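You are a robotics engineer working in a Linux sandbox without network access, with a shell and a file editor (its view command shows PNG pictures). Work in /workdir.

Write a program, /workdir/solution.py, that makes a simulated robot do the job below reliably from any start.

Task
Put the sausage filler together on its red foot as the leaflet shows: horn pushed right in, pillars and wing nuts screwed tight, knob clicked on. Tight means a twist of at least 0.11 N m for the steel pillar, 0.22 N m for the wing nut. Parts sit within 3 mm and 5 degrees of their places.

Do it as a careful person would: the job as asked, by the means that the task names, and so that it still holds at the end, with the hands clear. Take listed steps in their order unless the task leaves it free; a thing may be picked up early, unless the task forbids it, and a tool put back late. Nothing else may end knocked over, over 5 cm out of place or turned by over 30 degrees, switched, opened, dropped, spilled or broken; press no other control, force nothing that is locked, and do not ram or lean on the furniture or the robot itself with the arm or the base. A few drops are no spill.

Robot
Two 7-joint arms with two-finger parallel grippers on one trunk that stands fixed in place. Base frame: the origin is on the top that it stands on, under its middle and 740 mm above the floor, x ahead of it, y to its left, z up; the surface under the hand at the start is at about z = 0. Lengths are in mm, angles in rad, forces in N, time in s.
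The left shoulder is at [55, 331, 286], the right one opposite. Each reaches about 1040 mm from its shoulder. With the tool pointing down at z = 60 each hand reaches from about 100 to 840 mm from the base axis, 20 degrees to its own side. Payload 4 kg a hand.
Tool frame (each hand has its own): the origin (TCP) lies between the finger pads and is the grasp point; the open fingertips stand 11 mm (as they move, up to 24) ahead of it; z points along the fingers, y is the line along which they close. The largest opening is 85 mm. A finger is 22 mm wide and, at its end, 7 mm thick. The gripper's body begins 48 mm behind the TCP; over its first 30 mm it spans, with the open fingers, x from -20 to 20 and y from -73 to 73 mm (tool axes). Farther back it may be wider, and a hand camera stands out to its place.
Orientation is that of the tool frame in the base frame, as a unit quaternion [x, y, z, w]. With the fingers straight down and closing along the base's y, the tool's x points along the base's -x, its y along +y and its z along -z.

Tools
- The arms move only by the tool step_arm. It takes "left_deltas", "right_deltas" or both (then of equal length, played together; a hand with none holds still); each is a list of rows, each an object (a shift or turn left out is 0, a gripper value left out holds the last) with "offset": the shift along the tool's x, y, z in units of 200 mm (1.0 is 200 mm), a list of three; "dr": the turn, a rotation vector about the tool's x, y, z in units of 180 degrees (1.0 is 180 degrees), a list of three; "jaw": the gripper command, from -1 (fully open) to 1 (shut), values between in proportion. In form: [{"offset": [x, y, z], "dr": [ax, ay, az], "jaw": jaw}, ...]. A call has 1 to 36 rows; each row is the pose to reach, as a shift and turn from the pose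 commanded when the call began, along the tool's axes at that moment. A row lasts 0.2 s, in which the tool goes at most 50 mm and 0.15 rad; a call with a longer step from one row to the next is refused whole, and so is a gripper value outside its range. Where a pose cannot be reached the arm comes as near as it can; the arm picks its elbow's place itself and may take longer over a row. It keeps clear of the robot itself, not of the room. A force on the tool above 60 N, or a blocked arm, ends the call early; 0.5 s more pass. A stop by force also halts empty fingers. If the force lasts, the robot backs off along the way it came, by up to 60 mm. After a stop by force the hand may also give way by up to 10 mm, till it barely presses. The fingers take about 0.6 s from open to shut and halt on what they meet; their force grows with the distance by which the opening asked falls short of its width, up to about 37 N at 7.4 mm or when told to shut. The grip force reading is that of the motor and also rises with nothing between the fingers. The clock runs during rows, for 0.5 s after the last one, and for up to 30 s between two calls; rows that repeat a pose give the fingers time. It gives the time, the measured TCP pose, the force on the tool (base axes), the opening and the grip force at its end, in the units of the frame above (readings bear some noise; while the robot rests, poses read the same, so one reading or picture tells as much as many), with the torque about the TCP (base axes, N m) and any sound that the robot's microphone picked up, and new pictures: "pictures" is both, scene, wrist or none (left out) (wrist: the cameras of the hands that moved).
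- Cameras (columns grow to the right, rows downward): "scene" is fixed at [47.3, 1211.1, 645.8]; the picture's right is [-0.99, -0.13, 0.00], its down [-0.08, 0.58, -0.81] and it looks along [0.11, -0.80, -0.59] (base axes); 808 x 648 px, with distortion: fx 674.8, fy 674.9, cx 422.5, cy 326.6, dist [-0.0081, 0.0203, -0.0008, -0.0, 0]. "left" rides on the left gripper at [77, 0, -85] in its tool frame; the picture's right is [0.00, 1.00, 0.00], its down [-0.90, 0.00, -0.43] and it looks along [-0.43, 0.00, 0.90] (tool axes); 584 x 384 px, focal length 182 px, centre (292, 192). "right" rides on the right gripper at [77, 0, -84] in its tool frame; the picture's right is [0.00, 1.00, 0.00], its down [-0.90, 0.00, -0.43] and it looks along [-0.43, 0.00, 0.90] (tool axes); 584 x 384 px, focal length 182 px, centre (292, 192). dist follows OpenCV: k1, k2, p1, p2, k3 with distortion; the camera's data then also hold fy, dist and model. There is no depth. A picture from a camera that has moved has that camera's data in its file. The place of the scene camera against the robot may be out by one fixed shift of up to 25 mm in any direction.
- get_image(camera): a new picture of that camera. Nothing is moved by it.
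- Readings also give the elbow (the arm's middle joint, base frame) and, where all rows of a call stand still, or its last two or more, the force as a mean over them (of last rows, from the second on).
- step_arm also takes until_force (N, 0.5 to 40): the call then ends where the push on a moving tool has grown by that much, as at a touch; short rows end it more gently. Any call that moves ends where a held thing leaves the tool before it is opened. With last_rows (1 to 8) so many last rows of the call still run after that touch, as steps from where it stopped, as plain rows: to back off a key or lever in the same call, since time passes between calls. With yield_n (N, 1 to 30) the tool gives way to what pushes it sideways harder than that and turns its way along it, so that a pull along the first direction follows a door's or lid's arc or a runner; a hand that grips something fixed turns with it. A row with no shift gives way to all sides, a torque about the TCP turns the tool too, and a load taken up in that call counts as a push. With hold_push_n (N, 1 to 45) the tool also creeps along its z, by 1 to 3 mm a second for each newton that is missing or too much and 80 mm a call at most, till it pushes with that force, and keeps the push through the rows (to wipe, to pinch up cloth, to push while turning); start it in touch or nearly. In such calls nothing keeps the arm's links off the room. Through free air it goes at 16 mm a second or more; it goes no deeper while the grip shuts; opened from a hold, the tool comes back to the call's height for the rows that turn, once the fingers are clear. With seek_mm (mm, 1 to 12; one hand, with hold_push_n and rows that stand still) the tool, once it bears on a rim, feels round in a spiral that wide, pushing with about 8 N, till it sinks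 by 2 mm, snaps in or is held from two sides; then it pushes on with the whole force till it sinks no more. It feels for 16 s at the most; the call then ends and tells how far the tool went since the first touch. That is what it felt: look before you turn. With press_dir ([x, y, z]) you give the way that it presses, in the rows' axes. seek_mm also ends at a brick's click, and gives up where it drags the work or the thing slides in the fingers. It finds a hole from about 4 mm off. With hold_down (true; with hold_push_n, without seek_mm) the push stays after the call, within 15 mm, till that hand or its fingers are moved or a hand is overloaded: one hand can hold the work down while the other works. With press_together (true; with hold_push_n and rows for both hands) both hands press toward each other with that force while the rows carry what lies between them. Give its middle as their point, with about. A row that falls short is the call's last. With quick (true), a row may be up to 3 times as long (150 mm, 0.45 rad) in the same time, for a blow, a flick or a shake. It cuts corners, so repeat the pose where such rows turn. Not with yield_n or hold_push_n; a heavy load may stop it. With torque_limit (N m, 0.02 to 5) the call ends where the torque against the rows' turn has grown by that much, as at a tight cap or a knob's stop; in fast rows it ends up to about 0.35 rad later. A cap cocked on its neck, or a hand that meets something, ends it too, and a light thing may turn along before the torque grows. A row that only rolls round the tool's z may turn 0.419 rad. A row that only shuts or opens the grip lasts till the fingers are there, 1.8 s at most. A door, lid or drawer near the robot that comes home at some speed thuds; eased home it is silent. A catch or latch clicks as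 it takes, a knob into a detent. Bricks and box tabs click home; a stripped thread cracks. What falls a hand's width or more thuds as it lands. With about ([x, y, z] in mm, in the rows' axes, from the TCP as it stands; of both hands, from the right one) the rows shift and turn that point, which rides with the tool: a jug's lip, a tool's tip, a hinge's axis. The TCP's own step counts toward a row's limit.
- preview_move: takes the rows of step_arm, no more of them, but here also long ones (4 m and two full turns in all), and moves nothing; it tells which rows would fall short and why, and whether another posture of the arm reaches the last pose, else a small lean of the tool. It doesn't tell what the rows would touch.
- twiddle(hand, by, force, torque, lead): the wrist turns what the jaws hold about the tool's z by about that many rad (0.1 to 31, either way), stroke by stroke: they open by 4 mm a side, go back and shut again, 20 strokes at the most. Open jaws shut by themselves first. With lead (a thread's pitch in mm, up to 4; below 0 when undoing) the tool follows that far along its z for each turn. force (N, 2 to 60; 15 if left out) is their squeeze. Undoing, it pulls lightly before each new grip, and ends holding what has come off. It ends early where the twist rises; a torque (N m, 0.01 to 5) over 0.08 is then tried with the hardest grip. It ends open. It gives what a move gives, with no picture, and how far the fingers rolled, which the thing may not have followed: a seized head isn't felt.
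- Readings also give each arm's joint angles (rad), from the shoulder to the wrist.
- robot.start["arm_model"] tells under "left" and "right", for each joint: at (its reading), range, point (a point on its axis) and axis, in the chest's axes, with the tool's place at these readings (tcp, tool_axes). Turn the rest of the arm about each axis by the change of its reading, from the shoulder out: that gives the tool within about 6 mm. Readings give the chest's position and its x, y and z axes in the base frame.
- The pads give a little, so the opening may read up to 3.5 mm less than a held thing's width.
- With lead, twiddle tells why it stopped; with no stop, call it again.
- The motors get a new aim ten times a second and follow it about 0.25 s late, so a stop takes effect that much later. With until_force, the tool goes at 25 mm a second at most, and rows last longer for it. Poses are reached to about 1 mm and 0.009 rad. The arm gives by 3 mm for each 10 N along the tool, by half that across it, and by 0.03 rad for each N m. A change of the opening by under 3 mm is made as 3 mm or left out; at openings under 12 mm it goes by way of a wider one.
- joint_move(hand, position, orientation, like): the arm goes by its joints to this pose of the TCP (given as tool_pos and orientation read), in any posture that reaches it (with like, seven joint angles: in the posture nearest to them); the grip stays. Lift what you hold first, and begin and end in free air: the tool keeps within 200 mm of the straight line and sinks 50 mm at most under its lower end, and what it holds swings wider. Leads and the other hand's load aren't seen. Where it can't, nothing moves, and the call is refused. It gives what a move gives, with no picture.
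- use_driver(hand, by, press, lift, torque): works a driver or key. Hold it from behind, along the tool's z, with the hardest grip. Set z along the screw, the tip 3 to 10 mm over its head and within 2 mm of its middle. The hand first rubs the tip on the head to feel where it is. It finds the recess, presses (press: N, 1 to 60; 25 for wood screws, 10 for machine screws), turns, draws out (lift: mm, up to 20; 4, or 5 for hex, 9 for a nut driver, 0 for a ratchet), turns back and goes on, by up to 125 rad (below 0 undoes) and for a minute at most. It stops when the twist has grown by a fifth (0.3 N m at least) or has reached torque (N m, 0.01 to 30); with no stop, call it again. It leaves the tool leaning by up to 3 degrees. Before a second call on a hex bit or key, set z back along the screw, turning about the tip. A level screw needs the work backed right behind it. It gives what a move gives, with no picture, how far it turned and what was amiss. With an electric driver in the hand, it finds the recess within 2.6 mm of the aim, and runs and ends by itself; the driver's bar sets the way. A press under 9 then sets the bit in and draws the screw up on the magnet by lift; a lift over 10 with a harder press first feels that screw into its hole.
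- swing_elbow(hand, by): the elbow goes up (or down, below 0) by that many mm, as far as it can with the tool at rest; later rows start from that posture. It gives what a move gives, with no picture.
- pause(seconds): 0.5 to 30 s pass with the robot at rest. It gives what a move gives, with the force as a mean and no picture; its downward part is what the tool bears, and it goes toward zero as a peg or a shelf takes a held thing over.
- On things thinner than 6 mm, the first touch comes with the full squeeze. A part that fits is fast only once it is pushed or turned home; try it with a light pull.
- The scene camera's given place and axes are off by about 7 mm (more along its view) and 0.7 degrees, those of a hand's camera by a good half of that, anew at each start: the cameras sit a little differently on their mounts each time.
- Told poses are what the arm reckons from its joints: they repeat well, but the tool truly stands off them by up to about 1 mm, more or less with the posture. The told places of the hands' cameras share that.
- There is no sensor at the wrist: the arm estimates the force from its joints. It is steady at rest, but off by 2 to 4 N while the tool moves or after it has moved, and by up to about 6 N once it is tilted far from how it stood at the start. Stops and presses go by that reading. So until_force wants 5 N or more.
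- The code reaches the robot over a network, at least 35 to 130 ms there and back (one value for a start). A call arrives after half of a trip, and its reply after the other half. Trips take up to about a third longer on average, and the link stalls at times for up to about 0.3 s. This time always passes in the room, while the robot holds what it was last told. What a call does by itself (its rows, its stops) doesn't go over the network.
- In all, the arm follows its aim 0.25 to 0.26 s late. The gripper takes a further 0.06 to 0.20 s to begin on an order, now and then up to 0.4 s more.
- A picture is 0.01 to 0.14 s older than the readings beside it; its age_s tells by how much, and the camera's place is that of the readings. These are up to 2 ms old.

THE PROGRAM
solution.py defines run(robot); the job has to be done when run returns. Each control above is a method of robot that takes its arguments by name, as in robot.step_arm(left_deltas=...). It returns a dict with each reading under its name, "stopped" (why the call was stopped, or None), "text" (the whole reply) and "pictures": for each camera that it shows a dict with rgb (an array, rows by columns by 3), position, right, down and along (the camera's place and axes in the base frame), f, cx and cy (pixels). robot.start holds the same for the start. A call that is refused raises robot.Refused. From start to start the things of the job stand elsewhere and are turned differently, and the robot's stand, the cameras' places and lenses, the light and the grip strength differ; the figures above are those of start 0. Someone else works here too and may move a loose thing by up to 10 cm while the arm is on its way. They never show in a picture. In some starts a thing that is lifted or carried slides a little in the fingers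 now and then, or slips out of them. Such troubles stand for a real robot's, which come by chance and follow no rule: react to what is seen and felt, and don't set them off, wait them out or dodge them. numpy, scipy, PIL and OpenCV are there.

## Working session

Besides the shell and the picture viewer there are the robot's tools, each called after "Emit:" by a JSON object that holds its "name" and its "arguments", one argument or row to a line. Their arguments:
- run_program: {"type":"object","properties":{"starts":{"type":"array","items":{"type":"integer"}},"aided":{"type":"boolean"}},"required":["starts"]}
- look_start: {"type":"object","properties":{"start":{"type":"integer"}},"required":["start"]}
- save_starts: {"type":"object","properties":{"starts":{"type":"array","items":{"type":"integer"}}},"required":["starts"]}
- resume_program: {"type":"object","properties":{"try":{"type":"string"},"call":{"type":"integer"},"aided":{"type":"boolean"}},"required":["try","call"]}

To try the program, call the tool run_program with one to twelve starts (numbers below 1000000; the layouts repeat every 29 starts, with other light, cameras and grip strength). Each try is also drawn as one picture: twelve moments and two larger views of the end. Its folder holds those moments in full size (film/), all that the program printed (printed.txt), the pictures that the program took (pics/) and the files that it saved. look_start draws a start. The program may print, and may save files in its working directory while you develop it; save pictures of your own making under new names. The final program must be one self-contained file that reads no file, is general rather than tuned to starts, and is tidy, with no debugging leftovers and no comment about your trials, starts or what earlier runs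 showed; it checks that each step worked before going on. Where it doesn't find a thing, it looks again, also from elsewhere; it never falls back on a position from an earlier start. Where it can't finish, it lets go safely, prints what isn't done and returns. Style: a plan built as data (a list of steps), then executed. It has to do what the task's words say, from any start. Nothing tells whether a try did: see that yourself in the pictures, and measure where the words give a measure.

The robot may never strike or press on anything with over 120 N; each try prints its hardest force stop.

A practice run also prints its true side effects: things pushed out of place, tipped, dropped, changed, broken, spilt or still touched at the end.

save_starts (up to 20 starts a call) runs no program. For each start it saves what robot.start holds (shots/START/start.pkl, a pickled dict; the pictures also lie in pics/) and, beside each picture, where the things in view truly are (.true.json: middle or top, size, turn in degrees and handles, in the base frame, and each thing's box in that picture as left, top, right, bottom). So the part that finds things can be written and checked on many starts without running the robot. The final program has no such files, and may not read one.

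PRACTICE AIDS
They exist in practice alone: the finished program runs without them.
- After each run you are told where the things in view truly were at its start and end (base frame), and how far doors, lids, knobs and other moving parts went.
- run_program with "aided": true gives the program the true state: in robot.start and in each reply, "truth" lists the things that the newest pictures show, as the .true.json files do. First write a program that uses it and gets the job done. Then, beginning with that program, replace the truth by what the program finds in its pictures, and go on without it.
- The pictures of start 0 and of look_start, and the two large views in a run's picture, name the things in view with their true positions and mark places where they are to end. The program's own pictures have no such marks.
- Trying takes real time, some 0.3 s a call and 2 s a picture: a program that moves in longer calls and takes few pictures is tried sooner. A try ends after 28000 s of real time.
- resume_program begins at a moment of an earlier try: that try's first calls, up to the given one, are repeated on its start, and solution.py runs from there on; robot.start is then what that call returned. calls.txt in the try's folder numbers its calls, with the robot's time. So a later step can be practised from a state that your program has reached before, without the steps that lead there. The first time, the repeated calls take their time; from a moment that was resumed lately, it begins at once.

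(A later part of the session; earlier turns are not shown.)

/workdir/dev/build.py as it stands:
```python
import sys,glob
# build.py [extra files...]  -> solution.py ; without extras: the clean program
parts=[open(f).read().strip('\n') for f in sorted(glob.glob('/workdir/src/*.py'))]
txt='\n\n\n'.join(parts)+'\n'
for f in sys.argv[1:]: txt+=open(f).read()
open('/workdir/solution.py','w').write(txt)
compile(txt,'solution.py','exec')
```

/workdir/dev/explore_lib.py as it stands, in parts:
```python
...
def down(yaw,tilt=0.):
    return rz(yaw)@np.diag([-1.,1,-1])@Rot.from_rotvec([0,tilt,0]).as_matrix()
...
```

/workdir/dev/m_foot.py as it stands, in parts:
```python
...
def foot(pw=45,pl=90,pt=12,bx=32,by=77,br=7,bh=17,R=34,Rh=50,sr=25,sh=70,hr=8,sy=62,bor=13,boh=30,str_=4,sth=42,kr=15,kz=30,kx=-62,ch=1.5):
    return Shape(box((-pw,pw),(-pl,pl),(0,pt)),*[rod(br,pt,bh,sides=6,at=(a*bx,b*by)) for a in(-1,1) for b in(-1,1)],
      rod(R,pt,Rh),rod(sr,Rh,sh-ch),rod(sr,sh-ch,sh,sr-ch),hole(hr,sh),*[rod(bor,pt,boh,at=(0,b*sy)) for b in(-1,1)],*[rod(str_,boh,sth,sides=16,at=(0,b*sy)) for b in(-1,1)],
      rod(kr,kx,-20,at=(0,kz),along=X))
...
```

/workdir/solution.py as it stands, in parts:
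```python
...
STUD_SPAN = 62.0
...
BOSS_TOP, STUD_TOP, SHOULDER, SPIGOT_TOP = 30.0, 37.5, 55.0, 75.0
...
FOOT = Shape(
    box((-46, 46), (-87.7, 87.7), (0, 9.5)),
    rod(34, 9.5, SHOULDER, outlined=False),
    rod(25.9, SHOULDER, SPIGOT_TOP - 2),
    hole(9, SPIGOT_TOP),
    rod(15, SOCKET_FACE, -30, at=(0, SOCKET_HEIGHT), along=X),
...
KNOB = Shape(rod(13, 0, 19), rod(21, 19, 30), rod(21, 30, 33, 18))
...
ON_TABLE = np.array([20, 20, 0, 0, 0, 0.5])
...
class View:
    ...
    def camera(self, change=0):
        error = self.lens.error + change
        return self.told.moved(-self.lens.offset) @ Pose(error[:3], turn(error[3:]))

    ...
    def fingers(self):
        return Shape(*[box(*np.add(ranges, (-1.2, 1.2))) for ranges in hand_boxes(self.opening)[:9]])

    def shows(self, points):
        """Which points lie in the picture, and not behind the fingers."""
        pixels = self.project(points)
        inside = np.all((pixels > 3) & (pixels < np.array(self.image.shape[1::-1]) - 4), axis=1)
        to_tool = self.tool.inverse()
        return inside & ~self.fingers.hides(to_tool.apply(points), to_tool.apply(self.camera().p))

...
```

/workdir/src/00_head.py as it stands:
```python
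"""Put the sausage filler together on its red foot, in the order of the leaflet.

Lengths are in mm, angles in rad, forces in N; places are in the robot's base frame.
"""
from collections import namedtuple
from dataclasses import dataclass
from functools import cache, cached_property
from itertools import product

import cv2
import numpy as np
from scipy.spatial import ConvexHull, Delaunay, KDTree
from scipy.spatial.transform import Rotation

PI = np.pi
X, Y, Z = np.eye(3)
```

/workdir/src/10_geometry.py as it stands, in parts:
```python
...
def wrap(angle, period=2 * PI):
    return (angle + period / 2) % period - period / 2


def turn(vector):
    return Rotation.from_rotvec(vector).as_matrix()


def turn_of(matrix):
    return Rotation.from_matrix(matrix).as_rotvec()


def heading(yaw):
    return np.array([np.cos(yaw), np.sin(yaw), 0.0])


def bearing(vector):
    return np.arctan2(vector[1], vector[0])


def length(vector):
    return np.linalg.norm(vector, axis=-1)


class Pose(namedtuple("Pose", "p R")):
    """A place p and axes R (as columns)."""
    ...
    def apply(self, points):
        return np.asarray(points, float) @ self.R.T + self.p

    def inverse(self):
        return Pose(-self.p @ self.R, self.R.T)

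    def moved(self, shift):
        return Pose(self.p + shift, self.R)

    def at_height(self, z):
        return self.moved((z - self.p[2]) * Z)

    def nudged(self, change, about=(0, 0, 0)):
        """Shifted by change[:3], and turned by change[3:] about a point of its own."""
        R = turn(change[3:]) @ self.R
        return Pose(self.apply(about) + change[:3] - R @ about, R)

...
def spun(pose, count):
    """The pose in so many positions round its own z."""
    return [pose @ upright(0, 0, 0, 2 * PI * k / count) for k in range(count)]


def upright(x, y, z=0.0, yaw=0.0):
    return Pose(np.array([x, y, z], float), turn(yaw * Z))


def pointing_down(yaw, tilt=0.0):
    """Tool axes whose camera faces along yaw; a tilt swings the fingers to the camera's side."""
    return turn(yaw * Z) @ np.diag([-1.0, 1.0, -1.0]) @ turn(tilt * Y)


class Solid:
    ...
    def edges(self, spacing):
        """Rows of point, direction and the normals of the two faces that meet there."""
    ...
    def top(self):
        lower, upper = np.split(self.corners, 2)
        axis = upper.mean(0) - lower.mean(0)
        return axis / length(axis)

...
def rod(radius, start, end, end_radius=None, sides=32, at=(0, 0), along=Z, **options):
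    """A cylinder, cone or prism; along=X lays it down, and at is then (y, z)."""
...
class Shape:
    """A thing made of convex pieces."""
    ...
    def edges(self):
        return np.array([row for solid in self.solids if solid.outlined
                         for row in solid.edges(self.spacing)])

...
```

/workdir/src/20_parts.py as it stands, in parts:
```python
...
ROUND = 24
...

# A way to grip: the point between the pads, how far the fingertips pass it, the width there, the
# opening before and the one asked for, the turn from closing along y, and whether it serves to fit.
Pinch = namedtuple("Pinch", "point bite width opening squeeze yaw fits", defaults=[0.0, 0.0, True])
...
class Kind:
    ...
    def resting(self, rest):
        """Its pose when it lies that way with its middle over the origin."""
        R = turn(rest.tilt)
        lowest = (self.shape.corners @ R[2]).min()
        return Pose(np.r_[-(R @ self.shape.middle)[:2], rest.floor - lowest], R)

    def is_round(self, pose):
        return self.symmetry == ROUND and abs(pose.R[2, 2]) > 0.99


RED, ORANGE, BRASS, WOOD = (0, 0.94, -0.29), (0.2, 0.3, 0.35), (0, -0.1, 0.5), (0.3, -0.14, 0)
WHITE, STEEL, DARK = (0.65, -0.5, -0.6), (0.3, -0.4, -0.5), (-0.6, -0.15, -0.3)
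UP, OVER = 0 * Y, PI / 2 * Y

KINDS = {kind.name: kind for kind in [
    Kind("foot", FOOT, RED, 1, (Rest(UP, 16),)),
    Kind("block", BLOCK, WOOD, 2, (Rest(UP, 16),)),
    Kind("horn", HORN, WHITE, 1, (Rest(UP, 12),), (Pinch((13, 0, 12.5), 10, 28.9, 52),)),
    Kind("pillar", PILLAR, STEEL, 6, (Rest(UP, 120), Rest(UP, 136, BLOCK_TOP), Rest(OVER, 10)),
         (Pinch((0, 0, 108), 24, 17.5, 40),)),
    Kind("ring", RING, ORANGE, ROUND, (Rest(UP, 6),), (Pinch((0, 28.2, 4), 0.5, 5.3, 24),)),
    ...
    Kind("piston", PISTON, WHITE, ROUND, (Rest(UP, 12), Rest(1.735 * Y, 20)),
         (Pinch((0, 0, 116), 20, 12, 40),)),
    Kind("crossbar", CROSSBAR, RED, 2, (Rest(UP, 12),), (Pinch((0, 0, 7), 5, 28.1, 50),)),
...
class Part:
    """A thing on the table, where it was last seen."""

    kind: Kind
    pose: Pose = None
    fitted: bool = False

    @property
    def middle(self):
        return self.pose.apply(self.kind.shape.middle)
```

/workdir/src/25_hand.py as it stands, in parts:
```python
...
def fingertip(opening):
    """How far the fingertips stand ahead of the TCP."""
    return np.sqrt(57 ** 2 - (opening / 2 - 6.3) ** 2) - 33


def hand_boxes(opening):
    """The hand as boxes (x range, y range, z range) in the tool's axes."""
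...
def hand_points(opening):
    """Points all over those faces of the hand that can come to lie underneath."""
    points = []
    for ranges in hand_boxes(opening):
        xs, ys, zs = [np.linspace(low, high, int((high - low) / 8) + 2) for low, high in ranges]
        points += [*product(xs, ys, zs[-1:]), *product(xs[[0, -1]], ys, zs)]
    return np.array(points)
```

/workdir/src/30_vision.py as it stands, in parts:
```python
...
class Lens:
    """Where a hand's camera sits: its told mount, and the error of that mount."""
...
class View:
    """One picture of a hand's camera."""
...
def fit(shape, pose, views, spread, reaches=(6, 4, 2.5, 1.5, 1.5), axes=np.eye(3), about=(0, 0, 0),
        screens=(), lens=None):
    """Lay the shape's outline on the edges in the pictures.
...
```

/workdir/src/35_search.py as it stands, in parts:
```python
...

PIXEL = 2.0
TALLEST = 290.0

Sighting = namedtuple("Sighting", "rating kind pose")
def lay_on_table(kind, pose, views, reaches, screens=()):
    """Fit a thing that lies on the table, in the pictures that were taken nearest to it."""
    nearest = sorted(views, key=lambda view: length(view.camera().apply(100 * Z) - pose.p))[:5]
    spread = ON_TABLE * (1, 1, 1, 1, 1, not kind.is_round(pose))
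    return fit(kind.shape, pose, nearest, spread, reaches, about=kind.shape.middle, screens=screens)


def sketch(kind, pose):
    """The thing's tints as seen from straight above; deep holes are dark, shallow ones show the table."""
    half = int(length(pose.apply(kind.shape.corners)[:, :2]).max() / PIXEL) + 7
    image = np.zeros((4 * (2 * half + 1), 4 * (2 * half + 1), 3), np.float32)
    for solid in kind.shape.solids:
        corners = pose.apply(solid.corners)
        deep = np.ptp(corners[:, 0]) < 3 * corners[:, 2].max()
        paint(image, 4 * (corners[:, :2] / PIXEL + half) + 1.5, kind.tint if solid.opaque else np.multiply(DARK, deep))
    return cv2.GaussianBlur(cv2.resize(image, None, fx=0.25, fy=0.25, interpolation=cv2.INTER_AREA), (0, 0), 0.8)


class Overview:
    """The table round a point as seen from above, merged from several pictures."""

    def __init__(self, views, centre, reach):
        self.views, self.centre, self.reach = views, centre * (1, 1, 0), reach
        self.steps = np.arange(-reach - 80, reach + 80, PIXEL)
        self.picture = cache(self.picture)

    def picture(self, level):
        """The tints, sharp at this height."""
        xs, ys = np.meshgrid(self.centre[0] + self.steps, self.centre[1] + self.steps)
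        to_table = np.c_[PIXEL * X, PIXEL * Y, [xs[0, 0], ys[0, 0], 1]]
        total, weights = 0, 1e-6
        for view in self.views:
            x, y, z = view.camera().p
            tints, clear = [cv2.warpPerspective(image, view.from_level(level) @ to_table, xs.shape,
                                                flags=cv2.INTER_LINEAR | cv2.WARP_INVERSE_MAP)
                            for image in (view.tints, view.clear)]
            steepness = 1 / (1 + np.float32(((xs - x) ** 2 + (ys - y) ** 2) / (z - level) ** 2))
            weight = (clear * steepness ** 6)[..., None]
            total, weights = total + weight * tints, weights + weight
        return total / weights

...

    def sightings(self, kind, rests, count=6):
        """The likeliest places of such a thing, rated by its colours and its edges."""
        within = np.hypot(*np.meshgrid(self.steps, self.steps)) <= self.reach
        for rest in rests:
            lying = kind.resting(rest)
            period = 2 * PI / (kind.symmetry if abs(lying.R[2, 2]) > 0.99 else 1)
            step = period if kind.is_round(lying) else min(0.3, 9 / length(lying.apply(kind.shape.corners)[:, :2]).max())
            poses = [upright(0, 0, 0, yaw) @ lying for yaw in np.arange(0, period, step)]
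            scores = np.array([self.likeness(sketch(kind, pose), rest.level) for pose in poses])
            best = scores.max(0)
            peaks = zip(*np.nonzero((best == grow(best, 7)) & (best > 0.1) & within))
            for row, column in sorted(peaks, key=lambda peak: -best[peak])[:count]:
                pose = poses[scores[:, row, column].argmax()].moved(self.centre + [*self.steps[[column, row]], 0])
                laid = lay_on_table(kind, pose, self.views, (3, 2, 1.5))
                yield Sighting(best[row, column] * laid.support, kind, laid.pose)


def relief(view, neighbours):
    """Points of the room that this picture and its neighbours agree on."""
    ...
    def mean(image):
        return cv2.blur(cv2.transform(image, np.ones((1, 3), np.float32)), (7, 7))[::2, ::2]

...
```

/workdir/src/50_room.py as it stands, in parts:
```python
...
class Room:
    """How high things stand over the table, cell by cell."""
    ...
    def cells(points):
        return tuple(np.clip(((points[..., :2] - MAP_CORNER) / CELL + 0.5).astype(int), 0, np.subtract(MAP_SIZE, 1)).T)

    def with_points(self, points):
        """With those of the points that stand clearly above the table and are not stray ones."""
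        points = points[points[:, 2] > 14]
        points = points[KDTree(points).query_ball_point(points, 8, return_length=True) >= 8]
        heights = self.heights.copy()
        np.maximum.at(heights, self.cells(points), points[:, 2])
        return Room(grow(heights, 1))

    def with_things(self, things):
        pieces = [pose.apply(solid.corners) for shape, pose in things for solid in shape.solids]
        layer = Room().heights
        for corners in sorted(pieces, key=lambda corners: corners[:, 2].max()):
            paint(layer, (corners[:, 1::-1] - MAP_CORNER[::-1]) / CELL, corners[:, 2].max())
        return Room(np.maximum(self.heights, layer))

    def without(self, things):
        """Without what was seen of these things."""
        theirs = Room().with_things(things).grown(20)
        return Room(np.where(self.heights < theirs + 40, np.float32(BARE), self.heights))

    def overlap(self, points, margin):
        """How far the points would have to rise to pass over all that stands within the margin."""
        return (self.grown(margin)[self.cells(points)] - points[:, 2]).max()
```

```bash
cd /workdir; cat > src/40_arm.py <<'E'
# ------------------------------------------------------------------ the arms

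ROW_SHIFT, ROW_TURN, ROW_ROLL, ROWS_PER_CALL = 45.0, 0.135, 0.4, 36
WIDEST = 85.0
UPPER_ARM, FOREARM, WRIST_BEHIND = 421.0, 314.5, 310.0
JOINTS_LOW = np.array([-2.2, -2.0, -1, 0.3, -2.5, 0.2, -2.9])
JOINTS_HIGH = np.array([1.2, 2.0, 1, 2.46, 2.5, 1.97, 2.9])
HIGH, OPEN_TABLE = 320.0, 230.0


class Trouble(Exception):
    """A move or a check that did not work out."""


def line(start, end, shift=ROW_SHIFT, angle=ROW_TURN, about=(0, 0, 0)):
    """Poses along the straight way from start to end."""
    change = np.r_[end.apply(about) - start.apply(about), turn_of(end.R @ start.R.T)]
    count = int(1 + max(length(change[:3]) / shift, length(change[3:]) / angle))
    return [start.nudged(change * (k + 1) / count, np.asarray(about, float)) for k in range(count)]


def in_the_open(pose):
    """The pose, moved forward till it is clear of the robot's mast and bases."""
    return pose.moved(max(0, OPEN_TABLE - pose.p[0]) * X)


class Rig:
    """The robot with its newest readings."""

    def __init__(self, robot):
        self.robot, self.readings, self.snaps = robot, robot.start, 0
        self.arms = [Arm(self, side) for side in ("left", "right")]

    def call(self, control, **arguments):
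        try:
            reply = getattr(self.robot, control)(**arguments)
        except self.robot.Refused as refusal:
            raise Trouble(f"{control} was refused: {refusal}") from refusal
        if "left_tool_pos" in reply:
            self.readings = reply
        self.snaps += "snap" in reply["text"].partition("heard:")[2]
        if "left the tool" in reply["text"]:
            raise Trouble("the part slipped out of the fingers")
        return reply


class Arm:
    def __init__(self, rig, side):
        self.rig, self.side, self.lens = rig, side, Lens()
        self.shoulder = np.r_[rig.readings["arm_model"][side]["point"][0][:2], 0] + rig.readings["chest position"]
        self.outward = np.sign(self.shoulder[1])

    def reading(self, name):
        return np.array(self.rig.readings[f"{self.side}_{name}"], float)

    @property
    def pose(self):
        return Pose(self.reading("tool_pos"), Rotation.from_quat(self.reading("orientation")).as_matrix())

    @property
    def opening(self):
        return float(self.reading("width"))

    @property
    def roll(self):
        """The last joint's angle, counted about the base's z; 0 with the camera on the far side."""
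        return -self.outward * self.reading("joint angles")[6]

    def wrist(self, pose):
        """From the shoulder to the wrist."""
        return pose.p - WRIST_BEHIND * pose.R[:, 2] - self.shoulder

    def joints(self, pose):
        """The joint angles at this pose with the elbow on top; the right arm's mirror the left arm's."""
        wrist = self.wrist(pose)
        elbow = np.arccos(np.clip((wrist @ wrist - UPPER_ARM ** 2 - FOREARM ** 2) / (2 * UPPER_ARM * FOREARM), -1, 1))
        lean = np.arctan2(length(wrist[:2]), wrist[2]) - bearing(UPPER_ARM * X + FOREARM * heading(elbow))
        rest = (turn(bearing(wrist) * Z) @ turn((lean + elbow) * Y)).T @ pose.R
        left = [-bearing(wrist), lean, 0, elbow, -bearing(rest[:, 2]), np.arccos(min(rest[2, 2], 1)), -bearing(rest[2])]
        return left * self.outward ** np.arange(1, 8)

    def roll_at(self, pose):
        return -self.outward * self.joints(pose)[6]

    def slack(self, pose):
        """How far the joints stay from their limits between this pose and high above it."""
        joints = np.array([self.joints(pose), self.joints(pose.at_height(HIGH - 40))])
        return min((joints - JOINTS_LOW).min(), (JOINTS_HIGH - joints).min())

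    def perch(self, point):
        """A high and easy pose from which the hand looks down on the point."""
        way = in_the_open(upright(*point)).p - self.shoulder
        azimuth = self.outward * np.clip(self.outward * bearing(way), -1.1, 1.4)
        place = self.shoulder + np.clip(length(way[:2]), 270, 570) * heading(azimuth)
        return Pose(place, pointing_down(azimuth + PI)).at_height(HIGH)

    def arc(self, start, end):
        """Poses round the shoulder from start to end; the tool turns the way that its last joint allows."""
        swing = bearing(self.wrist(end)) - bearing(self.wrist(start))
        spin = wrap(end.yaw - start.yaw)
        spin += 2 * PI * round((self.roll_at(end) - self.roll + swing - spin) / (2 * PI))
        lean = turn_of(start.R.T @ turn(-spin * Z) @ end.R)
        ends = np.array([(length(d[:2]), bearing(d), d[2]) for d in (start.p - self.shoulder, end.p - self.shoulder)])
        way = length((ends[1] - ends[0]) * (1, ends[:, 0].max(), 1))
        count = int(1 + max(way / ROW_SHIFT, (abs(spin) + length(lean)) / ROW_TURN))
        shares = (np.arange(count) + 1) / count
        return [Pose(self.shoulder + radius * heading(angle) + height * Z, turn(t * spin * Z) @ start.R @ turn(t * lean))
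                for t, (radius, angle, height) in zip(shares, ends[0] + shares[:, None] * (ends[1] - ends[0]))]

    def rows(self, poses, opening=None):
        jaw = {} if opening is None else {"jaw": float(np.clip(1 - 2 * opening / WIDEST, -1, 1))}
        steps = [self.pose.inverse() @ pose for pose in poses]
        return {f"{self.side}_deltas": [
            {"offset": (step.p / 200).tolist(), "dr": (turn_of(step.R) / PI).tolist(), **jaw} for step in steps]}

    def preview(self, poses):
        every = len(poses) // (ROWS_PER_CALL - 1) + 1
        if "fall short" in self.rig.call("preview_move", **self.rows(poses[every - 1:-1:every] + poses[-1:]))["text"]:
            raise Trouble(f"the {self.side} arm cannot go that way")

    def play(self, poses, opening=None, **options):
        """Follow the poses; tells whether something ended the move early."""
        for first in range(0, len(poses), ROWS_PER_CALL):
            if self.rig.call("step_arm", **self.rows(poses[first:first + ROWS_PER_CALL], opening), **options)["stopped"]:
                return True
        return False

    def travel(self, poses, opening=None, **options):
        """Follow the poses to their end."""
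        if self.play(poses, opening, **options) or length(self.pose.p - poses[-1].p) > 8:
            raise Trouble(f"the {self.side} hand was held up at {self.pose.p.round()}")

    def move(self, goal, opening=None, **options):
        self.travel(line(self.pose, goal), opening, **options)

    def feel(self, goal, force, pace=2.0):
        """Go slowly towards the goal, and tell whether a touch came first."""
        return self.play(line(self.pose, goal, pace), until_force=force)

    def swing(self, goal):
        """Go by the joints, which also brings the elbow back on top."""
        reply = self.rig.call("joint_move", hand=self.side, position=goal.p.tolist(), like=self.joints(goal).tolist(),
                              orientation=Rotation.from_matrix(goal.R).as_quat().tolist())
        if reply["stopped"]:
            raise Trouble(f"the {self.side} arm was held up: {reply['stopped']}")

    def spin(self, angle, **options):
        """Roll the tool, anticlockwise from above."""
        count = int(1 + abs(angle) / ROW_ROLL)
        return self.play([self.pose @ upright(0, 0, 0, -angle * (k + 1) / count) for k in range(count)], **options)

    def grip(self, opening):
        self.play([self.pose], opening)

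    def look(self):
        picture = self.rig.call("get_image", camera=self.side)["pictures"][self.side]
        return View(picture, self.lens, self.pose, self.opening)
E
python3 - <<'E'
import re
p='/workdir/src/35_search.py'; s=open(p).read()
s=s.replace('''np.multiply(DARK, deep))''','''deep * np.add(kind.tint, DARK) / 2)''')
s=s.replace('''        self.views, self.centre, self.reach = views, centre * (1, 1, 0), reach
        self.steps = np.arange(-reach - 80, reach + 80, PIXEL)
''','''        self.views = views
        self.xs, self.ys = np.meshgrid(*[c + np.arange(-r - RIM, r + RIM, PIXEL) for c, r in zip(centre, reach)])
''')
s=s.replace('''        xs, ys = np.meshgrid(self.centre[0] + self.steps, self.centre[1] + self.steps)
''','''        xs, ys = self.xs, self.ys
''')
s=s.replace("to_table, xs.shape,","to_table, xs.shape[::-1],")
s=s.replace('''    def sightings(self, kind, rests, count=6):
        """The likeliest places of such a thing, rated by its colours and its edges."""
        within = np.hypot(*np.meshgrid(self.steps, self.steps)) <= self.reach
''','''    def sightings(self, kind, rests, count=8):
        """The likeliest places of such a thing, rated by its colours and its edges."""
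        rim = round(RIM / PIXEL)
        within = np.pad(np.ones(np.subtract(self.xs.shape, 2 * rim), bool), rim)
''')
s=s.replace('''            for row, column in sorted(peaks, key=lambda peak: -best[peak])[:count]:
                pose = poses[scores[:, row, column].argmax()].moved(self.centre + [*self.steps[[column, row]], 0])
                laid = lay_on_table(kind, pose, self.views, (3, 2, 1.5))
                yield Sighting(best[row, column] * laid.support, kind, laid.pose)
''','''            for peak in sorted(peaks, key=lambda peak: -best[peak])[:count]:
                pose = poses[scores[:, *peak].argmax()].moved([self.xs[peak], self.ys[peak], 0])
                laid = lay_on_table(kind, pose, self.views, (3, 2, 1.5))
                yield Sighting(best[peak] * laid.support, kind, laid.pose)
''')
s=s.replace("PIXEL = 2.0\n","PIXEL, RIM = 2.0, 80.0\n")
s=s.replace('"""The table round a point as seen from above, merged from several pictures."""','"""The table within a reach (along x and y) of a point as seen from above, merged from several pictures."""')
open(p,'w').write(s)

p='/workdir/src/20_parts.py'; s=open(p).read()
s=s.replace('''# A way to grip: the point between the pads, how far the fingertips pass it, the width there, the
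# opening before and the one asked for, the turn from closing along y, and whether it serves to fit.''','''# A way to grip: the point between the pads, how far the fingertips pass it, the width there, the opening
# before and the one asked for, the turn from closing along y, and whether it is for fitting or for righting.''')
s=s.replace('''         (Pinch((0, 0, 108), 24, 17.5, 40),)),''','''         (Pinch((0, 0, 108), 24, 17.5, 40), Pinch((0, 0, 76), 10, 15.2, 40, fits=False))),''')
s=s.replace('''         (Pinch((0, 0, 116), 20, 12, 40),)),''','''         (Pinch((0, 0, 116), 20, 12, 40), Pinch((0, 0, 50), 10, 12, 40, fits=False))),''')
s=s.replace('''    """A thing on the table, where it was last seen."""

    kind: Kind
    pose: Pose = None
    fitted: bool = False
''','''    """A thing on the table, where it was last seen."""

    kind: Kind
    pose: Pose = None
    lost: bool = True
    fitted: bool = False
''')
s=s.replace('''    def is_round(self, pose):
        return self.symmetry == ROUND and abs(pose.R[2, 2]) > 0.99
''','''    def is_round(self, pose):
        return self.symmetry == ROUND and abs(pose.R[2, 2]) > 0.99

    def alike(self, pose):
        """The poses that cannot be told from this one and leave the same side down."""
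        return spun(pose, self.symmetry if abs(pose.R[2, 2]) > 0.99 else 1)
''')
s=s.replace('''    @property
    def middle(self):
        return self.pose.apply(self.kind.shape.middle)
''','''    @property
    def middle(self):
        return self.pose.apply(self.kind.shape.middle)

    @property
    def thing(self):
        return self.kind.shape, self.pose

    def holds(self, point):
        return self.kind.shape.holds(self.pose.inverse().apply(point), 6)

    def distance(self, point):
        return length((self.middle - point)[:2])
''')
open(p,'w').write(s)
E
cat > src/55_bench.py <<'E'
SEEN, LIKELY = 0.22, 0.1


class Bench:
    """What is known of the table: the kit's things, and the room that everything else takes up."""

    def __init__(self, names, posts):
        self.parts = [Part(KINDS[name]) for name in ("foot", "block", *names)]
        self.foot, self.block = self.parts[:2]
        self.posts = [(Shape(rod(radius, 0, 400)), upright(*place[:2])) for place, radius in posts]
        self.others = Room()
        self.kit_area = None

    def known(self, *but):
        return [part for part in self.parts if not part.lost and part not in but]

    def loose(self, *but):
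        return [part for part in self.known(*but) if part.kind.pinches and not part.fitted]

    def screens(self, part):
        """The things that may hide some of this part."""
        return [other.thing for other in self.known(part) if other.distance(part.middle) < 160]

    def room(self, *but, extra=()):
        return self.others.with_things([part.thing for part in self.known(*but)] + list(extra))

    def chart(self, points):
        """Take note of all that is no part of the kit, and of the area over which the kit is spread."""
        self.others = Room().with_points(points).without([part.thing for part in self.known()] + self.posts)
        self.kit_area = Delaunay(np.vstack([part.pose.apply(part.kind.shape.corners)[:, :2] for part in self.known()]))

    def confirm(self, part, views):
        """Bring the part's place up to date; it counts as lost if the pictures do not show it there."""
        seen = lay_on_table(part.kind, part.pose, views, (6, 4, 2.5, 1.5, 1.5), self.screens(part))
        part.lost = seen.support < SEEN
        part.pose = part.pose if part.lost else seen.pose

    def search(self, overview, parts, fallen):
        """Give each lost part the best sighting of its kind that no other thing accounts for."""
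        kinds = {part.kind: None for part in parts if part.lost}
        sightings = [sighting for kind in kinds for sighting in
                     overview.sightings(kind, [rest for rest in kind.rests if fallen or not rest.tilt.any()])]
        for rating, kind, pose in sorted(sightings, key=lambda sighting: -sighting.rating):
            found = Part(kind, pose)
            seeker = next((part for part in parts if part.lost and part.kind is kind), None)
            if seeker and rating > LIKELY and not any(
                    other.holds(found.middle) or found.holds(other.middle) for other in self.known()):
                seeker.pose, seeker.lost = pose, False

    def free_spots(self, room, count=6):
        """Roomy places amid the kit, well apart from each other."""
        space = CELL * cv2.distanceTransform(np.uint8(room.heights == BARE), cv2.DIST_L2, 5)
        places = np.array([*product(np.arange(OPEN_TABLE - 30, 500, 10), self.foot.pose.p[1] + np.arange(-400, 400, 10))])
        places = places[self.kit_area.find_simplex(places) >= 0]
        spots = []
        for place in places[np.argsort(-space[Room.cells(places)])]:
            if len(spots) < count and all(length(place - spot[:2]) > 90 for spot in spots):
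                spots.append(np.r_[place, 0])
        return spots
E
cat > src/60_moves.py <<'E'
# ------------------------------------------------------------------ choosing moves

STEEPEST = 1.06
CROWDING = {20: 0.0, 12: 0.3, 6: 1.0, 2: 3.0}
EXTRA_MOVE = 4.0
CATCH_TURN = 3.0

Grip = namedtuple("Grip", "pinch tilt tool")
Move = namedtuple("Move", "part arm grip start end fits")


def is_feasible(tool):
    return -tool.R[2, 2] > np.cos(STEEPEST) and abs(tool.R[2, 1]) < 0.1


@cache
def grips(kind):
    """The tool's poses on such a part, in the part's axes, drawn back where the fingers would meet the table."""
    found = []
    for pinch, flip, tilt in product(kind.pinches, (0, PI), np.arange(-12, 12) * PI / 12):
        axes = pointing_down(pinch.yaw + flip, tilt)
        tool = Pose(pinch.point + (pinch.bite - fingertip(pinch.width)) * axes[:, 2], axes)
        tips = np.outer((-11, 11), X) + fingertip(pinch.width) * Z
        lying = [pose for pose in (kind.resting(rest) @ tool for rest in kind.rests) if is_feasible(pose)]
        if lying:
            tool = tool @ upright(0, 0, min(0, *[(2 - pose.apply(tips)[:, 2].min()) / pose.R[2, 2] for pose in lying]))
            if not touches_hand(tool.inverse().apply(kind.shape.edges[:, :3]), pinch.opening):
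                found.append(Grip(pinch, abs(tilt), tool))
    return found


def reach_points(pinch):
    """The hand on its way to a grip: still open, and as far down as the closing fingers will come."""
    return hand_points(pinch.opening) + (fingertip(pinch.width) - fingertip(pinch.opening)) * Z


class Planner:
    """Weighs arms and grips for taking a part to its seat, if need be by way of a free spot."""

    def __init__(self, bench, arms, assembly):
        self.bench, self.arms, self.assembly = bench, arms, assembly
        self.setbacks = Counter()

    def effort(self, arm, grip, pose, room, step=None):
        """What it costs to have the hand on the part at this pose, which is on the table or at a step's seat."""
        tool, threaded = pose @ grip.tool, step and step.threaded
        if not is_feasible(tool) or step and not grip.pinch.fits or threaded and grip.tilt:
            return np.inf
        slack = min(arm.slack(tool), arm.roll_at(tool) - CATCH_TURN + 2.4 if threaded else 1)
        if slack < 0:
            return np.inf
        points = tool.apply(reach_points(grip.pinch))
        if step:
            entering = pose.moved(self.bench.foot.pose.R @ step.entry)
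            slack = min(slack, arm.slack(entering @ grip.tool))
            points = np.vstack([points, points + entering.p - pose.p, entering.apply(KINDS[step.kind].shape.edges[:, :3])])
        if slack < 0 or points[:, 2].min() < 1:
            return np.inf
        crowding = next((cost for margin, cost in CROWDING.items() if room.overlap(points, margin) < 0), np.inf)
        unbalanced = grip.pinch.fits and pose.R[2, 2] < 0.99
        return crowding + unbalanced + (12 if step else 4) * np.arccos(min(-tool.R[2, 2], 1)) ** 2 + 6 * max(0, 0.25 - slack)

    def options(self, kind, poses, room, step=None):
        """For each arm and grip, the least effort over the poses, and which pose has it."""
        room = room.with_things(self.bench.posts)
        efforts = np.array([[self.effort(arm, grip, pose, room, step) for pose in poses]
                            for arm, grip in product(self.arms, grips(kind))])
        return efforts.min(1), [poses[k] for k in efforts.argmin(1)]

    def set_downs(self, part, rests):
        """Poses on free spots, out of the way of the filler to come."""
        room = self.bench.room(extra=self.assembly + self.bench.posts)
        for spot, rest in product(self.bench.free_spots(room), rests):
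            lying = part.kind.resting(rest)
            for yaw in np.arange(0, 2 * PI - 0.01, 2 * PI / 12)[:12 // min(len(part.kind.alike(lying)), 12)]:
                pose = upright(*spot, yaw) @ lying
                if room.overlap(pose.apply(part.kind.shape.edges[:, :3] * (1, 1, 1)) * (1, 1, 0), 12) < 0:
                    yield pose

    def first_move(self, part, step, ignored=()):
        """The effort and the first move of the best way to the step's seat, or without a step to a free spot."""
        kind, room = part.kind, self.bench.room(part, *ignored)
        choices = list(product(self.arms, grips(kind)))
        taking, starts = self.options(kind, kind.alike(part.pose), room)
        taking = taking + [self.setbacks[part, arm, id(grip)] for arm, grip in choices]
        if step:
            seats = spun(self.bench.foot.pose @ step.seat, ROUND if step.threaded else kind.symmetry)
            last, ends = self.options(kind, [seat.moved(step.proud * Z) for seat in seats], room, step)
        else:
            last, ends = np.array([0 if grip.pinch.fits and not grip.tilt else np.inf for _, grip in choices]), None
        stops = [(last, ends, 0.0)] if step else []
        if not step or (taking + last).min() > EXTRA_MOVE:
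            rests = kind.rests if part.pose.R[2, 2] < -0.3 else kind.rests[:1]
            spots = [self.options(kind, kind.alike(pose), room) for pose in self.set_downs(part, rests)]
            onward = [EXTRA_MOVE + (efforts + last).min() for efforts, _ in spots]
            stops += [(efforts, poses, min(direct, *[EXTRA_MOVE + (efforts + other).min() + rest
                                                     for (other, _), rest in zip(spots, onward)]))
                      for (efforts, poses), direct in zip(spots, onward)]
        ways = [((taking + efforts).min() + rest, (taking + efforts).argmin(), poses) for efforts, poses, rest in stops]
        effort, k, poses = min(ways, key=lambda way: way[0], default=(np.inf, 0, starts))
        return effort, Move(part, *choices[k], starts[k], poses[k], poses is ends)

    def unblocked_move(self, parts, step):
        """The best first move of one of these parts, or else a move of a loose part that is in its way."""
        effort, move = min((self.first_move(part, step) for part in parts), key=lambda way: way[0])
        if effort < np.inf:
            return move
        part = move.part
        near = sorted(self.bench.loose(part), key=lambda other: min(other.distance(part.middle),
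                                                                   other.distance(self.bench.foot.middle) + 40))[:5]
        for count, blocker in enumerate(near, 1):
            if self.first_move(part, step, near[:count])[0] < np.inf:
                effort, move = self.first_move(blocker, None)
                if effort < np.inf:
                    return move
        raise Trouble(f"there is no room to take the {part.kind.name} to its place")

    def next_move(self, step):
        """What to move next for this step; parts that it would shut in are shifted first."""
        candidates = [part for part in self.bench.loose() if part.kind.name == step.kind]
        seated = (candidates[0].kind.shape, self.bench.foot.pose @ step.seat)
        before = self.bench.room(*self.bench.loose())
        after = before.with_things([seated])
        for part in self.bench.loose(*candidates[:len(candidates) == 1]):
            if part.distance(seated[1].p) < 200:
                now, later = [self.options(part.kind, part.kind.alike(part.pose), room)[0].min() for room in (before, after)]
                if later > now + 2:
                    return self.unblocked_move([part], None)
        return self.unblocked_move(candidates, step)
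E
cat >> src/25_hand.py <<'E'


def touches_hand(points, opening):
    """Whether any of these points, in the tool's axes, comes within 3 mm of the hand."""
    return any(np.all((points > low - 3) & (points < high + 3), axis=1).any()
               for low, high in np.transpose(hand_boxes(opening), (0, 2, 1)))
E
sed -i 's/^from collections import namedtuple/from collections import Counter, namedtuple/' src/00_head.py
```

```text
(no output)
```

```bash
cd /workdir; python3 - <<'E'
p='/workdir/src/60_moves.py'; s=open(p).read()
s=s.replace('''        points = tool.apply(reach_points(grip.pinch))
        if step:
            entering = pose.moved(self.bench.foot.pose.R @ step.entry)
            slack = min(slack, arm.slack(entering @ grip.tool))
            points = np.vstack([points, points + entering.p - pose.p, entering.apply(KINDS[step.kind].shape.edges[:, :3])])
''','''        points = tool.apply(reach_points(grip.pinch))
        if step:
            out = self.bench.foot.pose.R @ step.out
            slack = min(slack, arm.slack(tool.moved(step.entry * out)))
            points = np.vstack([points + step.proud * out, points + step.entry * out,
                                pose.moved(step.entry * out).apply(KINDS[step.kind].shape.edges[:, :3])])
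''')
s=s.replace('''self.options(kind, [seat.moved(step.proud * Z) for seat in seats], room, step)''','''self.options(kind, seats, room, step)''')
s=s.replace("pose.apply(part.kind.shape.edges[:, :3] * (1, 1, 1)) * (1, 1, 0)","pose.apply(part.kind.shape.edges[:, :3]) * (1, 1, 0)")
open(p,'w').write(s)
E
cat > src/70_job.py <<'E'
# ------------------------------------------------------------------ moving about

LOOKING_HEIGHT = 185.0
HELD_FAST = np.array([2, 0.3, 0.4, 0.005, 0.03, 0.02])
HELD_LOOSELY = np.array([5, 0.3, 5, 0.005, 0.2, 0.02])


@dataclass
class Cargo:
    """A part in the fingers, with its pose in the tool's axes."""

    part: Part
    grip: Grip
    held: Pose


class Hands:
    """Looks, takes and carries, with one arm at a time while the other waits at the side."""

    def __init__(self, rig, bench):
        self.rig, self.bench = rig, bench
        self.arm = self.cargo = None
        self.feet = {}

    def free_level(self, poses):
        """The lowest height at which the hand and what it holds pass freely at all these poses."""
        points = hand_points(round(self.arm.opening))
        if self.cargo:
            points = np.vstack([points, self.cargo.held.apply(self.cargo.part.kind.shape.edges[:, :3])])
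        else:
            points = np.vstack([points, hand_points(WIDEST)])
        room = self.bench.room(self.cargo and self.cargo.part)
        placed = [(pose.p[2], pose.apply(points)) for pose in poses]
        return min(HIGH + 20, max(z + max(room.overlap(at, 20) + 20, 45 - at[:, 2].min()) for z, at in placed))

    def rise(self, level=0):
        level = max(level, self.free_level([self.arm.pose]))
        if self.arm.pose.p[2] < level - 2:
            self.arm.move(self.arm.pose.at_height(level))

    def fly_over(self, goal, opening=None):
        """Go to the pose, or as low over it as is free."""
        arm, gates = self.arm, (in_the_open(self.arm.pose), in_the_open(goal))
        path = line(arm.pose, gates[0]) + arm.arc(*gates) + line(gates[1], goal)
        level = self.free_level(path)
        self.rise(level)
        heights = np.linspace(arm.pose.p[2], max(goal.p[2], level), len(path))
        path = [pose.at_height(z) for pose, z in zip(path, heights)]
        arm.preview(path)
        arm.travel(path, opening)

    def descend(self, goal):
        """Go straight down to the pose, on guard for a touch."""
        if self.arm.feel(goal.moved(4 * Z), 9, pace=5):
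            raise Trouble(f"something is in the way at {self.arm.pose.p.round()}")
        self.arm.move(goal)

    def climb(self):
        perch = self.arm.perch(self.arm.pose.p)
        self.fly_over(perch.nudged(np.r_[0, 0, 0, np.clip(self.arm.roll, -2.4, 2.4) * Z]), WIDEST)

    def park(self, arm):
        arm.swing(arm.perch(arm.shoulder + 430 * heading(0.95 * arm.outward)).moved(40 * Z))

    def swing(self, arm, goal):
        """Bring this empty hand to a high pose."""
        if self.arm:
            self.climb()
        if self.arm not in (None, arm):
            self.park(self.arm)
        self.arm = arm
        arm.swing(goal)

    def sweep(self, arm, shift):
        """Pictures from a zigzag along this arm's half of the table."""
        views = []
        for k, y in enumerate(np.arange(-30, 900, 60)):
            station = Pose(np.array([310 + shift + 25 * (-1) ** k, arm.outward * y, HIGH + 10]),
                           pointing_down(arm.outward * PI / 2, -max(0, y - 600) / 600))
            if k % 10:
                arm.move(station)
            else:
                self.swing(arm, station)
            views.append(arm.look())
        return views

    def circle(self, arm, point):
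        """Pictures from four sides, with the hand as low over the point as is safe."""
        perch = arm.perch(point)
        poses = [perch.nudged(np.r_[0, 0, 0, roll * Z]) for roll in (-2.3, -0.8, 0.8, 2.3)]
        self.swing(arm, poses[0])
        self.descend(poses[0].at_height(max(LOOKING_HEIGHT, self.free_level(poses))))
        views = [arm.look()]
        for _ in poses[1:]:
            arm.spin(4.6 / 3)
            views.append(arm.look())
        return views

    def take(self, move):
        arm, part, pinch = move.arm, move.part, move.grip.pinch
        self.fly_over((move.start @ move.grip.tool).moved(45 * Z), WIDEST)
        part.pose = move.start
        self.bench.confirm(part, [arm.look()])
        if part.lost or length(part.pose.p - move.start.p) > 8:
            raise Trouble(f"the {part.kind.name} is not where it was")
        tool = part.pose @ move.grip.tool
        arm.move(tool.at_height(arm.pose.p[2]), pinch.opening)
        self.descend(tool)
        arm.grip(pinch.squeeze)
        if abs(arm.opening - pinch.width) > 3:
            raise Trouble(f"the grip on the {part.kind.name} reads {arm.opening} mm")
        meant, actual = move.grip.tool.inverse(), arm.pose.inverse() @ part.pose
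        slide = (actual.apply(pinch.point) - meant.apply(pinch.point)) * (1, 0, 1)
        held = meant.nudged(np.r_[slide, turn_of(actual.R @ meant.R.T) * Y], np.array(pinch.point))
        self.cargo = Cargo(part, move.grip, held)

    def see_cargo(self):
        """Find how the part sits in the fingers, in which it may have slid; tells whether it is there."""
        view, cargo = self.arm.look(), self.cargo
        guesses = [(0, HELD_FAST)] + [(drop, HELD_LOOSELY) for drop in (0, 5, 10)]
        fits = [fit(cargo.part.kind.shape, (view.tool @ cargo.held).moved(-drop * Z), [view], spread,
                    (4, 3, 2, 1.5, 1.5), view.tool.R, cargo.grip.pinch.point) for drop, spread in guesses]
        best = max(fits, key=lambda found: found.support + 0.06 * (found is fits[0]))
        if best.support < SEEN:
            return False
        cargo.held = view.tool.inverse() @ best.pose
        return True

    def bring(self, pose):
        """Carry the part over this pose, and down till it hangs just above it."""
        self.fly_over(pose.moved(20 * Z) @ self.cargo.held.inverse())
        self.descend(pose.moved(14 * Z) @ self.cargo.held.inverse())
        if not self.see_cargo():
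            raise Trouble(f"the {self.cargo.part.kind.name} does not show in the fingers")

    def let_go(self, pose):
        self.arm.grip(self.cargo.grip.pinch.width + 10)
        self.cargo.part.pose, self.cargo = pose, None

    def set_down(self, pose):
        self.bring(pose)
        self.arm.move(pose.moved(8 * Z) @ self.cargo.held.inverse())
        self.arm.feel(pose.moved(-2 * Z) @ self.cargo.held.inverse(), 5)
        self.let_go(pose)


# ------------------------------------------------------------------ fitting

PITCH = 1.25
ATTEMPTS = 6
HOPS = ([(0, 0, yaw) for yaw in (0.012, -0.012)]
        + [(*(radius * heading(2 * PI * k / count))[:2], 0) for radius, count in ((1.2, 6), (2.4, 10)) for k in range(count)]
        + [(0, 0, yaw) for yaw in (0.024, -0.024)])
ON_SEAT = np.array([1.5, 1.5, 3, 0.03, 0.03, 0.3])


class Job(Hands):
    def __init__(self, robot, plan):
        rig = Rig(robot)
        posts = [(arm.shoulder, 50) for arm in rig.arms] + [(rig.readings["chest position"], 56)]
        super().__init__(rig, Bench([step.kind for step in plan], posts))
        self.plan, self.planner = plan, None

    def get_bearings(self):
        """Find the foot, true up the hands' cameras on it, find the parts and chart all else."""
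        bench, foot = self.bench, self.bench.foot
        for arm in self.rig.arms:
            self.park(arm)
        for shift in (0, -40, 40):
            sweeps = {arm: self.sweep(arm, shift) for arm in self.rig.arms}
            views = sum(sweeps.values(), [])
            bench.search(Overview(views, (310, 0), (200, 760)), [foot], fallen=False)
            if not foot.lost:
                break
        else:
            raise Trouble("the foot is not to be seen")
        for arm in reversed(self.rig.arms):
            if foot.distance(arm.shoulder) < 600:
                near = [view for view in sweeps[arm] if foot.distance(view.camera().p) < 200]
                foot.pose = self.feet[arm] = fit(FOOT, foot.pose, self.circle(arm, foot.pose.p) + near, ON_TABLE,
                                                 (12, 8, 6, 4, 3, 2, 1.5, 1.5), lens=arm.lens).pose
        bench.search(self.kit_overview(views), bench.parts, fallen=False)
        bench.chart(np.vstack([relief(view, (before, after)) for sweep in sweeps.values()
                               for before, view, after in zip(sweep, sweep[1:], sweep[2:])
                               if foot.distance(view.camera().p) < 620]))
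        assembly = [(KINDS[step.kind].shape, foot.pose @ step.seat.moved(k * step.entry * step.out))
                    for step in self.plan for k in (0, 1)]
        self.planner = Planner(bench, list(self.feet), assembly)

    def kit_overview(self, views):
        foot = self.bench.foot
        return Overview([view for view in views if foot.distance(view.camera().p) < 620], (280, foot.pose.p[1]), (300, 450))

    def look_round(self, point):
        """Check the things near the point, and look there for those that are lost."""
        arm = min(self.feet, key=lambda arm: length((arm.perch(point).p - point)[:2]) + 20 * (arm is not self.arm))
        views = self.circle(arm, point)
        for part in self.bench.known():
            if not part.fitted and part is not self.bench.foot and part.distance(point) < 150:
                self.bench.confirm(part, views)
        self.bench.search(Overview(views, point, (230, 230)), self.bench.parts, fallen=True)

    def recover(self):
        """After trouble: put down what the hand holds, and look where things have gone."""
        place = self.arm.pose.p
        if self.cargo and abs(self.arm.opening - self.cargo.grip.pinch.width) < 3 and self.see_cargo():
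            self.set_down(self.planner.spot_for(self.arm, self.cargo))
        elif self.cargo:
            self.cargo.part.lost = True
            self.let_go(self.arm.pose @ self.cargo.held)
        else:
            self.arm.grip(max(self.arm.opening, min(self.arm.opening + 12, 40)))
        self.look_round(place)
        for part in self.bench.parts:
            if part.lost and part.pose and part.distance(place) > 100:
                self.look_round(part.middle)
            part.pose = None if part.lost else part.pose

    def find(self, name):
        """Make sure that a loose part of this kind is known, if need be by sweeping the table anew."""
        for shift in (-40, 40, None):
            if any(part.kind.name == name for part in self.bench.loose()):
                return
            if shift:
                views = sum((self.sweep(arm, shift) for arm in self.feet), [])
                self.bench.search(Overview(views, (300, self.bench.foot.pose.p[1]), (360, 700)), self.bench.parts, fallen=True)
        raise Trouble(f"no loose {name} is to be seen")

    def review(self, move):
        """Look from above whether the tall parts near the way still stand where they did."""
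        self.swing(move.arm, move.arm.perch((move.part.middle + move.end.p) / 2))
        view = move.arm.look()
        for part in self.bench.loose():
            corners = part.pose.apply(part.kind.shape.corners)
            if corners[:, 2].max() > 40 and part.distance(view.camera().p) < 260 and view.shows(corners).mean() > 0.9:
                self.bench.confirm(part, [view])
                if part.lost:
                    raise Trouble(f"the {part.kind.name} is not where it was")

    def insert(self, step, seat):
        """Feel the part into its seat, and step aside a little wherever it catches."""
        arm, out, across = self.arm, self.feet[self.arm].R @ step.out, self.feet[self.arm].R[:, 1]
        self.bring(seat.moved(step.entry * out))
        to_tool = self.cargo.held.inverse()
        if step.threaded and -to_tool.R[2, 2] < np.cos(0.1):
            raise Trouble(f"the {step.kind} sits askew in the fingers")
        aim, centre, gap, hops = seat, seat, step.entry, iter(HOPS)
        arm.move(aim.moved(gap * out + 8 * Z) @ to_tool)
        while True:
            for lift in (4, 0):
                arm.move(aim.moved(gap * out + lift * (Z if gap == step.entry else out)) @ to_tool)
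            arm.feel(aim.moved(-3 * out) @ to_tool, step.force)
            short = ((arm.pose @ self.cargo.held).p - seat.p) @ out
            if short < step.proud and (not step.threaded or self.catch_thread()):
                return
            if short < gap - 12:
                centre, hops = aim, iter(HOPS)
            gap, hop = min(step.entry, max(short, step.proud) + 4), next(hops, None)
            arm.move(arm.pose.moved((gap + 4 - short if hop else step.entry - short) * out))
            if not hop:
                raise Trouble(f"the {step.kind} does not go in")
            aim = centre.nudged(np.r_[hop[0] * across + hop[1] * np.cross(across, out), hop[2] * out])

    def catch_thread(self):
        """Give the part its first half turn under a light push; tells whether it then holds a pull."""
        arm, foot_of_part = self.arm, self.cargo.held.p
        arm.play(line(arm.pose, arm.pose.nudged(np.r_[0, 0, 0, -CATCH_TURN * Z], foot_of_part), about=foot_of_part), hold_push_n=8)
        pressed = arm.pose
        arm.feel(pressed.moved(7 * Z), 18, pace=1.5)
        return arm.pose.p[2] < pressed.p[2] + 2.5

    def tighten_pillar(self, part, grip):
        self.arm.move(Pose((part.pose @ grip.tool).p + 3 * Z, pointing_down(self.arm.pose.yaw)))
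        for _ in range(5):
            reply = self.rig.call("twiddle", hand=self.arm.side, by=28, force=20, torque=0.3, lead=PITCH)
            if "rose to the torque" in reply["text"] and reply["fingers rolled"] < 0.06:
                return
        raise Trouble("the pillar does not come tight")

    def tighten_nut(self, part, grip):
        """Half turns with a wide new grip for each, till the wings force the fingers apart, which takes 0.4 N m."""
        arm = self.arm
        for stroke in range(14):
            arm.grip(48)
            arm.spin(PI * round((PI / 2 - arm.roll) / PI))
            arm.move(Pose((part.pose @ grip.tool).p + max(0, 5 - stroke * PITCH / 2) * Z, pointing_down(arm.pose.yaw)))
            arm.grip(0)
            snug, end, wary = arm.opening, arm.roll - PI, stroke > 7
            while arm.roll > end + 0.06:
                wary |= arm.spin(-0.12 if wary else end - arm.roll, torque_limit=0.45)
                if arm.opening > snug + 0.8:
                    part.pose = upright(*part.pose.p, arm.pose.yaw)
                    return arm.grip(grip.pinch.opening)
        raise Trouble("the wing nut does not come tight")

    def press_knob(self, part, _):
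        arm = self.arm
        self.rise()
        arm.grip(0)
        self.descend(Pose(part.pose.apply(KNOB.corners.max(0) * Z) + (fingertip(0) + 5) * Z, pointing_down(arm.pose.yaw)))
        for push in (12, 24, 36, 45):
            arm.play([arm.pose] * 6, hold_push_n=push)
            if self.rig.snaps:
                return
        raise Trouble("the knob does not click")

    def check_seat(self, part):
        """See that the part is where it belongs, from a second set of places if the first leaves doubt."""
        self.rise(self.arm.pose.p[2] + 30)
        self.arm.grip(WIDEST)
        spread = ON_SEAT * (1, 1, 1, 1, 1, not part.kind.is_round(part.pose))
        for look in (lambda: [self.arm.look()], lambda: self.circle(self.arm, part.middle)):
            seen = fit(part.kind.shape, part.pose, look(), spread, about=part.kind.shape.middle, screens=self.bench.screens(part))
            if seen.support > SEEN and length(seen.pose.apply(part.kind.shape.middle) - part.middle) < 3:
                return
        raise Trouble(f"the {part.kind.name} does not show in its place")

    def carry_out(self, step):
        """Make the next move for this step; tells whether it was the one that fits the part."""
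        self.find(step.kind)
        move = self.planner.next_move(step)
        self.review(move)
        self.planner.setbacks[move.part, move.arm, id(move.grip)] += 0.5
        self.rig.snaps = 0
        self.take(move)
        if not move.fits:
            self.set_down(move.end)
            return False
        seat = self.feet[self.arm] @ self.bench.foot.pose.inverse() @ move.end
        self.insert(step, seat)
        self.let_go(upright(*seat.p, (self.arm.pose @ self.cargo.held).yaw))
        move.part.fitted = True
        try:
            if step.secure:
                step.secure(self, move.part, move.grip)
            self.check_seat(move.part)
        except Trouble:
            move.part.fitted, move.part.lost = False, True
            raise
        return True

    def do(self, step):
        troubles, upset = 0, False
        for _ in range(3 * ATTEMPTS):
            try:
                if upset:
                    self.recover()
                    upset = False
                if self.carry_out(step):
                    return
            except Trouble as trouble:
                print(f"{step.kind}: {trouble}")
                troubles, upset = troubles + 1, True
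                if troubles == ATTEMPTS:
                    break
        raise Trouble(f"the {step.kind} could not be fitted")

    def withdraw(self):
        """Put down whatever the hand still holds, and take it out of the way."""
        with suppress(Trouble):
            if self.cargo:
                self.arm.feel(self.arm.pose.at_height(0), 5, pace=5)
                self.let_go(self.arm.pose @ self.cargo.held)
        with suppress(Trouble):
            if self.arm:
                self.climb()
E
cat > src/90_plan.py <<'E'
# ------------------------------------------------------------------ the plan

# A step: the kind of part and its seat on the foot; how far out it is lined up and how far out it may stop when
# it is in; the push that feels it in; the way out; whether it goes on a thread; and what makes it fast.
Step = namedtuple("Step", "kind seat entry proud force out threaded secure", defaults=[6, Z, False, None])

PLAN = [
    Step("horn", upright(-89, 0, 21.5), 32, 2.5, force=8, out=-X),
    *[Step("pillar", upright(0, y, BOSS_TOP), 13, 6, threaded=True, secure=Job.tighten_pillar) for y in (-STUD_SPAN, STUD_SPAN)],
    Step("ring", upright(0, 0, SHOULDER), 26, 18.3),
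    Step("barrel", upright(0, 0, 63), 18, 3, force=9),
    Step("piston", upright(0, 0, SPIGOT_TOP), 84, 3),
    Step("crossbar", upright(0, 0, 154, PI / 2), 58, 3),
    *[Step("nut", upright(0, y, 168), 12, 8.5, threaded=True, secure=Job.tighten_nut) for y in (-STUD_SPAN, STUD_SPAN)],
    Step("buffer", upright(0, 0, 168), 44, 3),
    Step("knob", upright(0, 0, 193), 19, 5, secure=Job.press_knob),
]


def run(robot):
    job, left = Job(robot, PLAN), list(PLAN)
    try:
        job.get_bearings()
        while left:
            job.do(left[0])
            print(f"{left.pop(0).kind}: done")
    except Trouble as trouble:
        print(f"Stopped, as {trouble}. Not done: {', '.join(step.kind for step in left)}.")
    job.withdraw()
E
python3 - <<'E'
p='/workdir/src/60_moves.py'; s=open(p).read()
s=s.replace('''    def first_move(self''','''    def spot_for(self, arm, cargo):
        """Where to put down a part that is in the fingers."""
        room = self.bench.room(cargo.part, extra=self.bench.posts)
        grip = cargo.grip._replace(tool=cargo.held.inverse())
        poses = [pose for spot in self.set_downs(cargo.part, cargo.part.kind.rests) for pose in cargo.part.kind.alike(spot)]
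        efforts = [self.effort(arm, grip, pose, room) + length(pose.p - arm.pose.p) / 200 for pose in poses]
        if min(efforts, default=np.inf) == np.inf:
            raise Trouble(f"there is no room to put the {cargo.part.kind.name} down")
        return poses[np.argmin(efforts)]

    def first_move(self''')
open(p,'w').write(s)
p='/workdir/src/00_head.py'; s=open(p).read()
s=s.replace("from dataclasses","from contextlib import suppress\nfrom dataclasses")
open(p,'w').write(s)
E
python3 dev/build.py; wc solution.py
```

```text
 1422  7805 67276 solution.py
```

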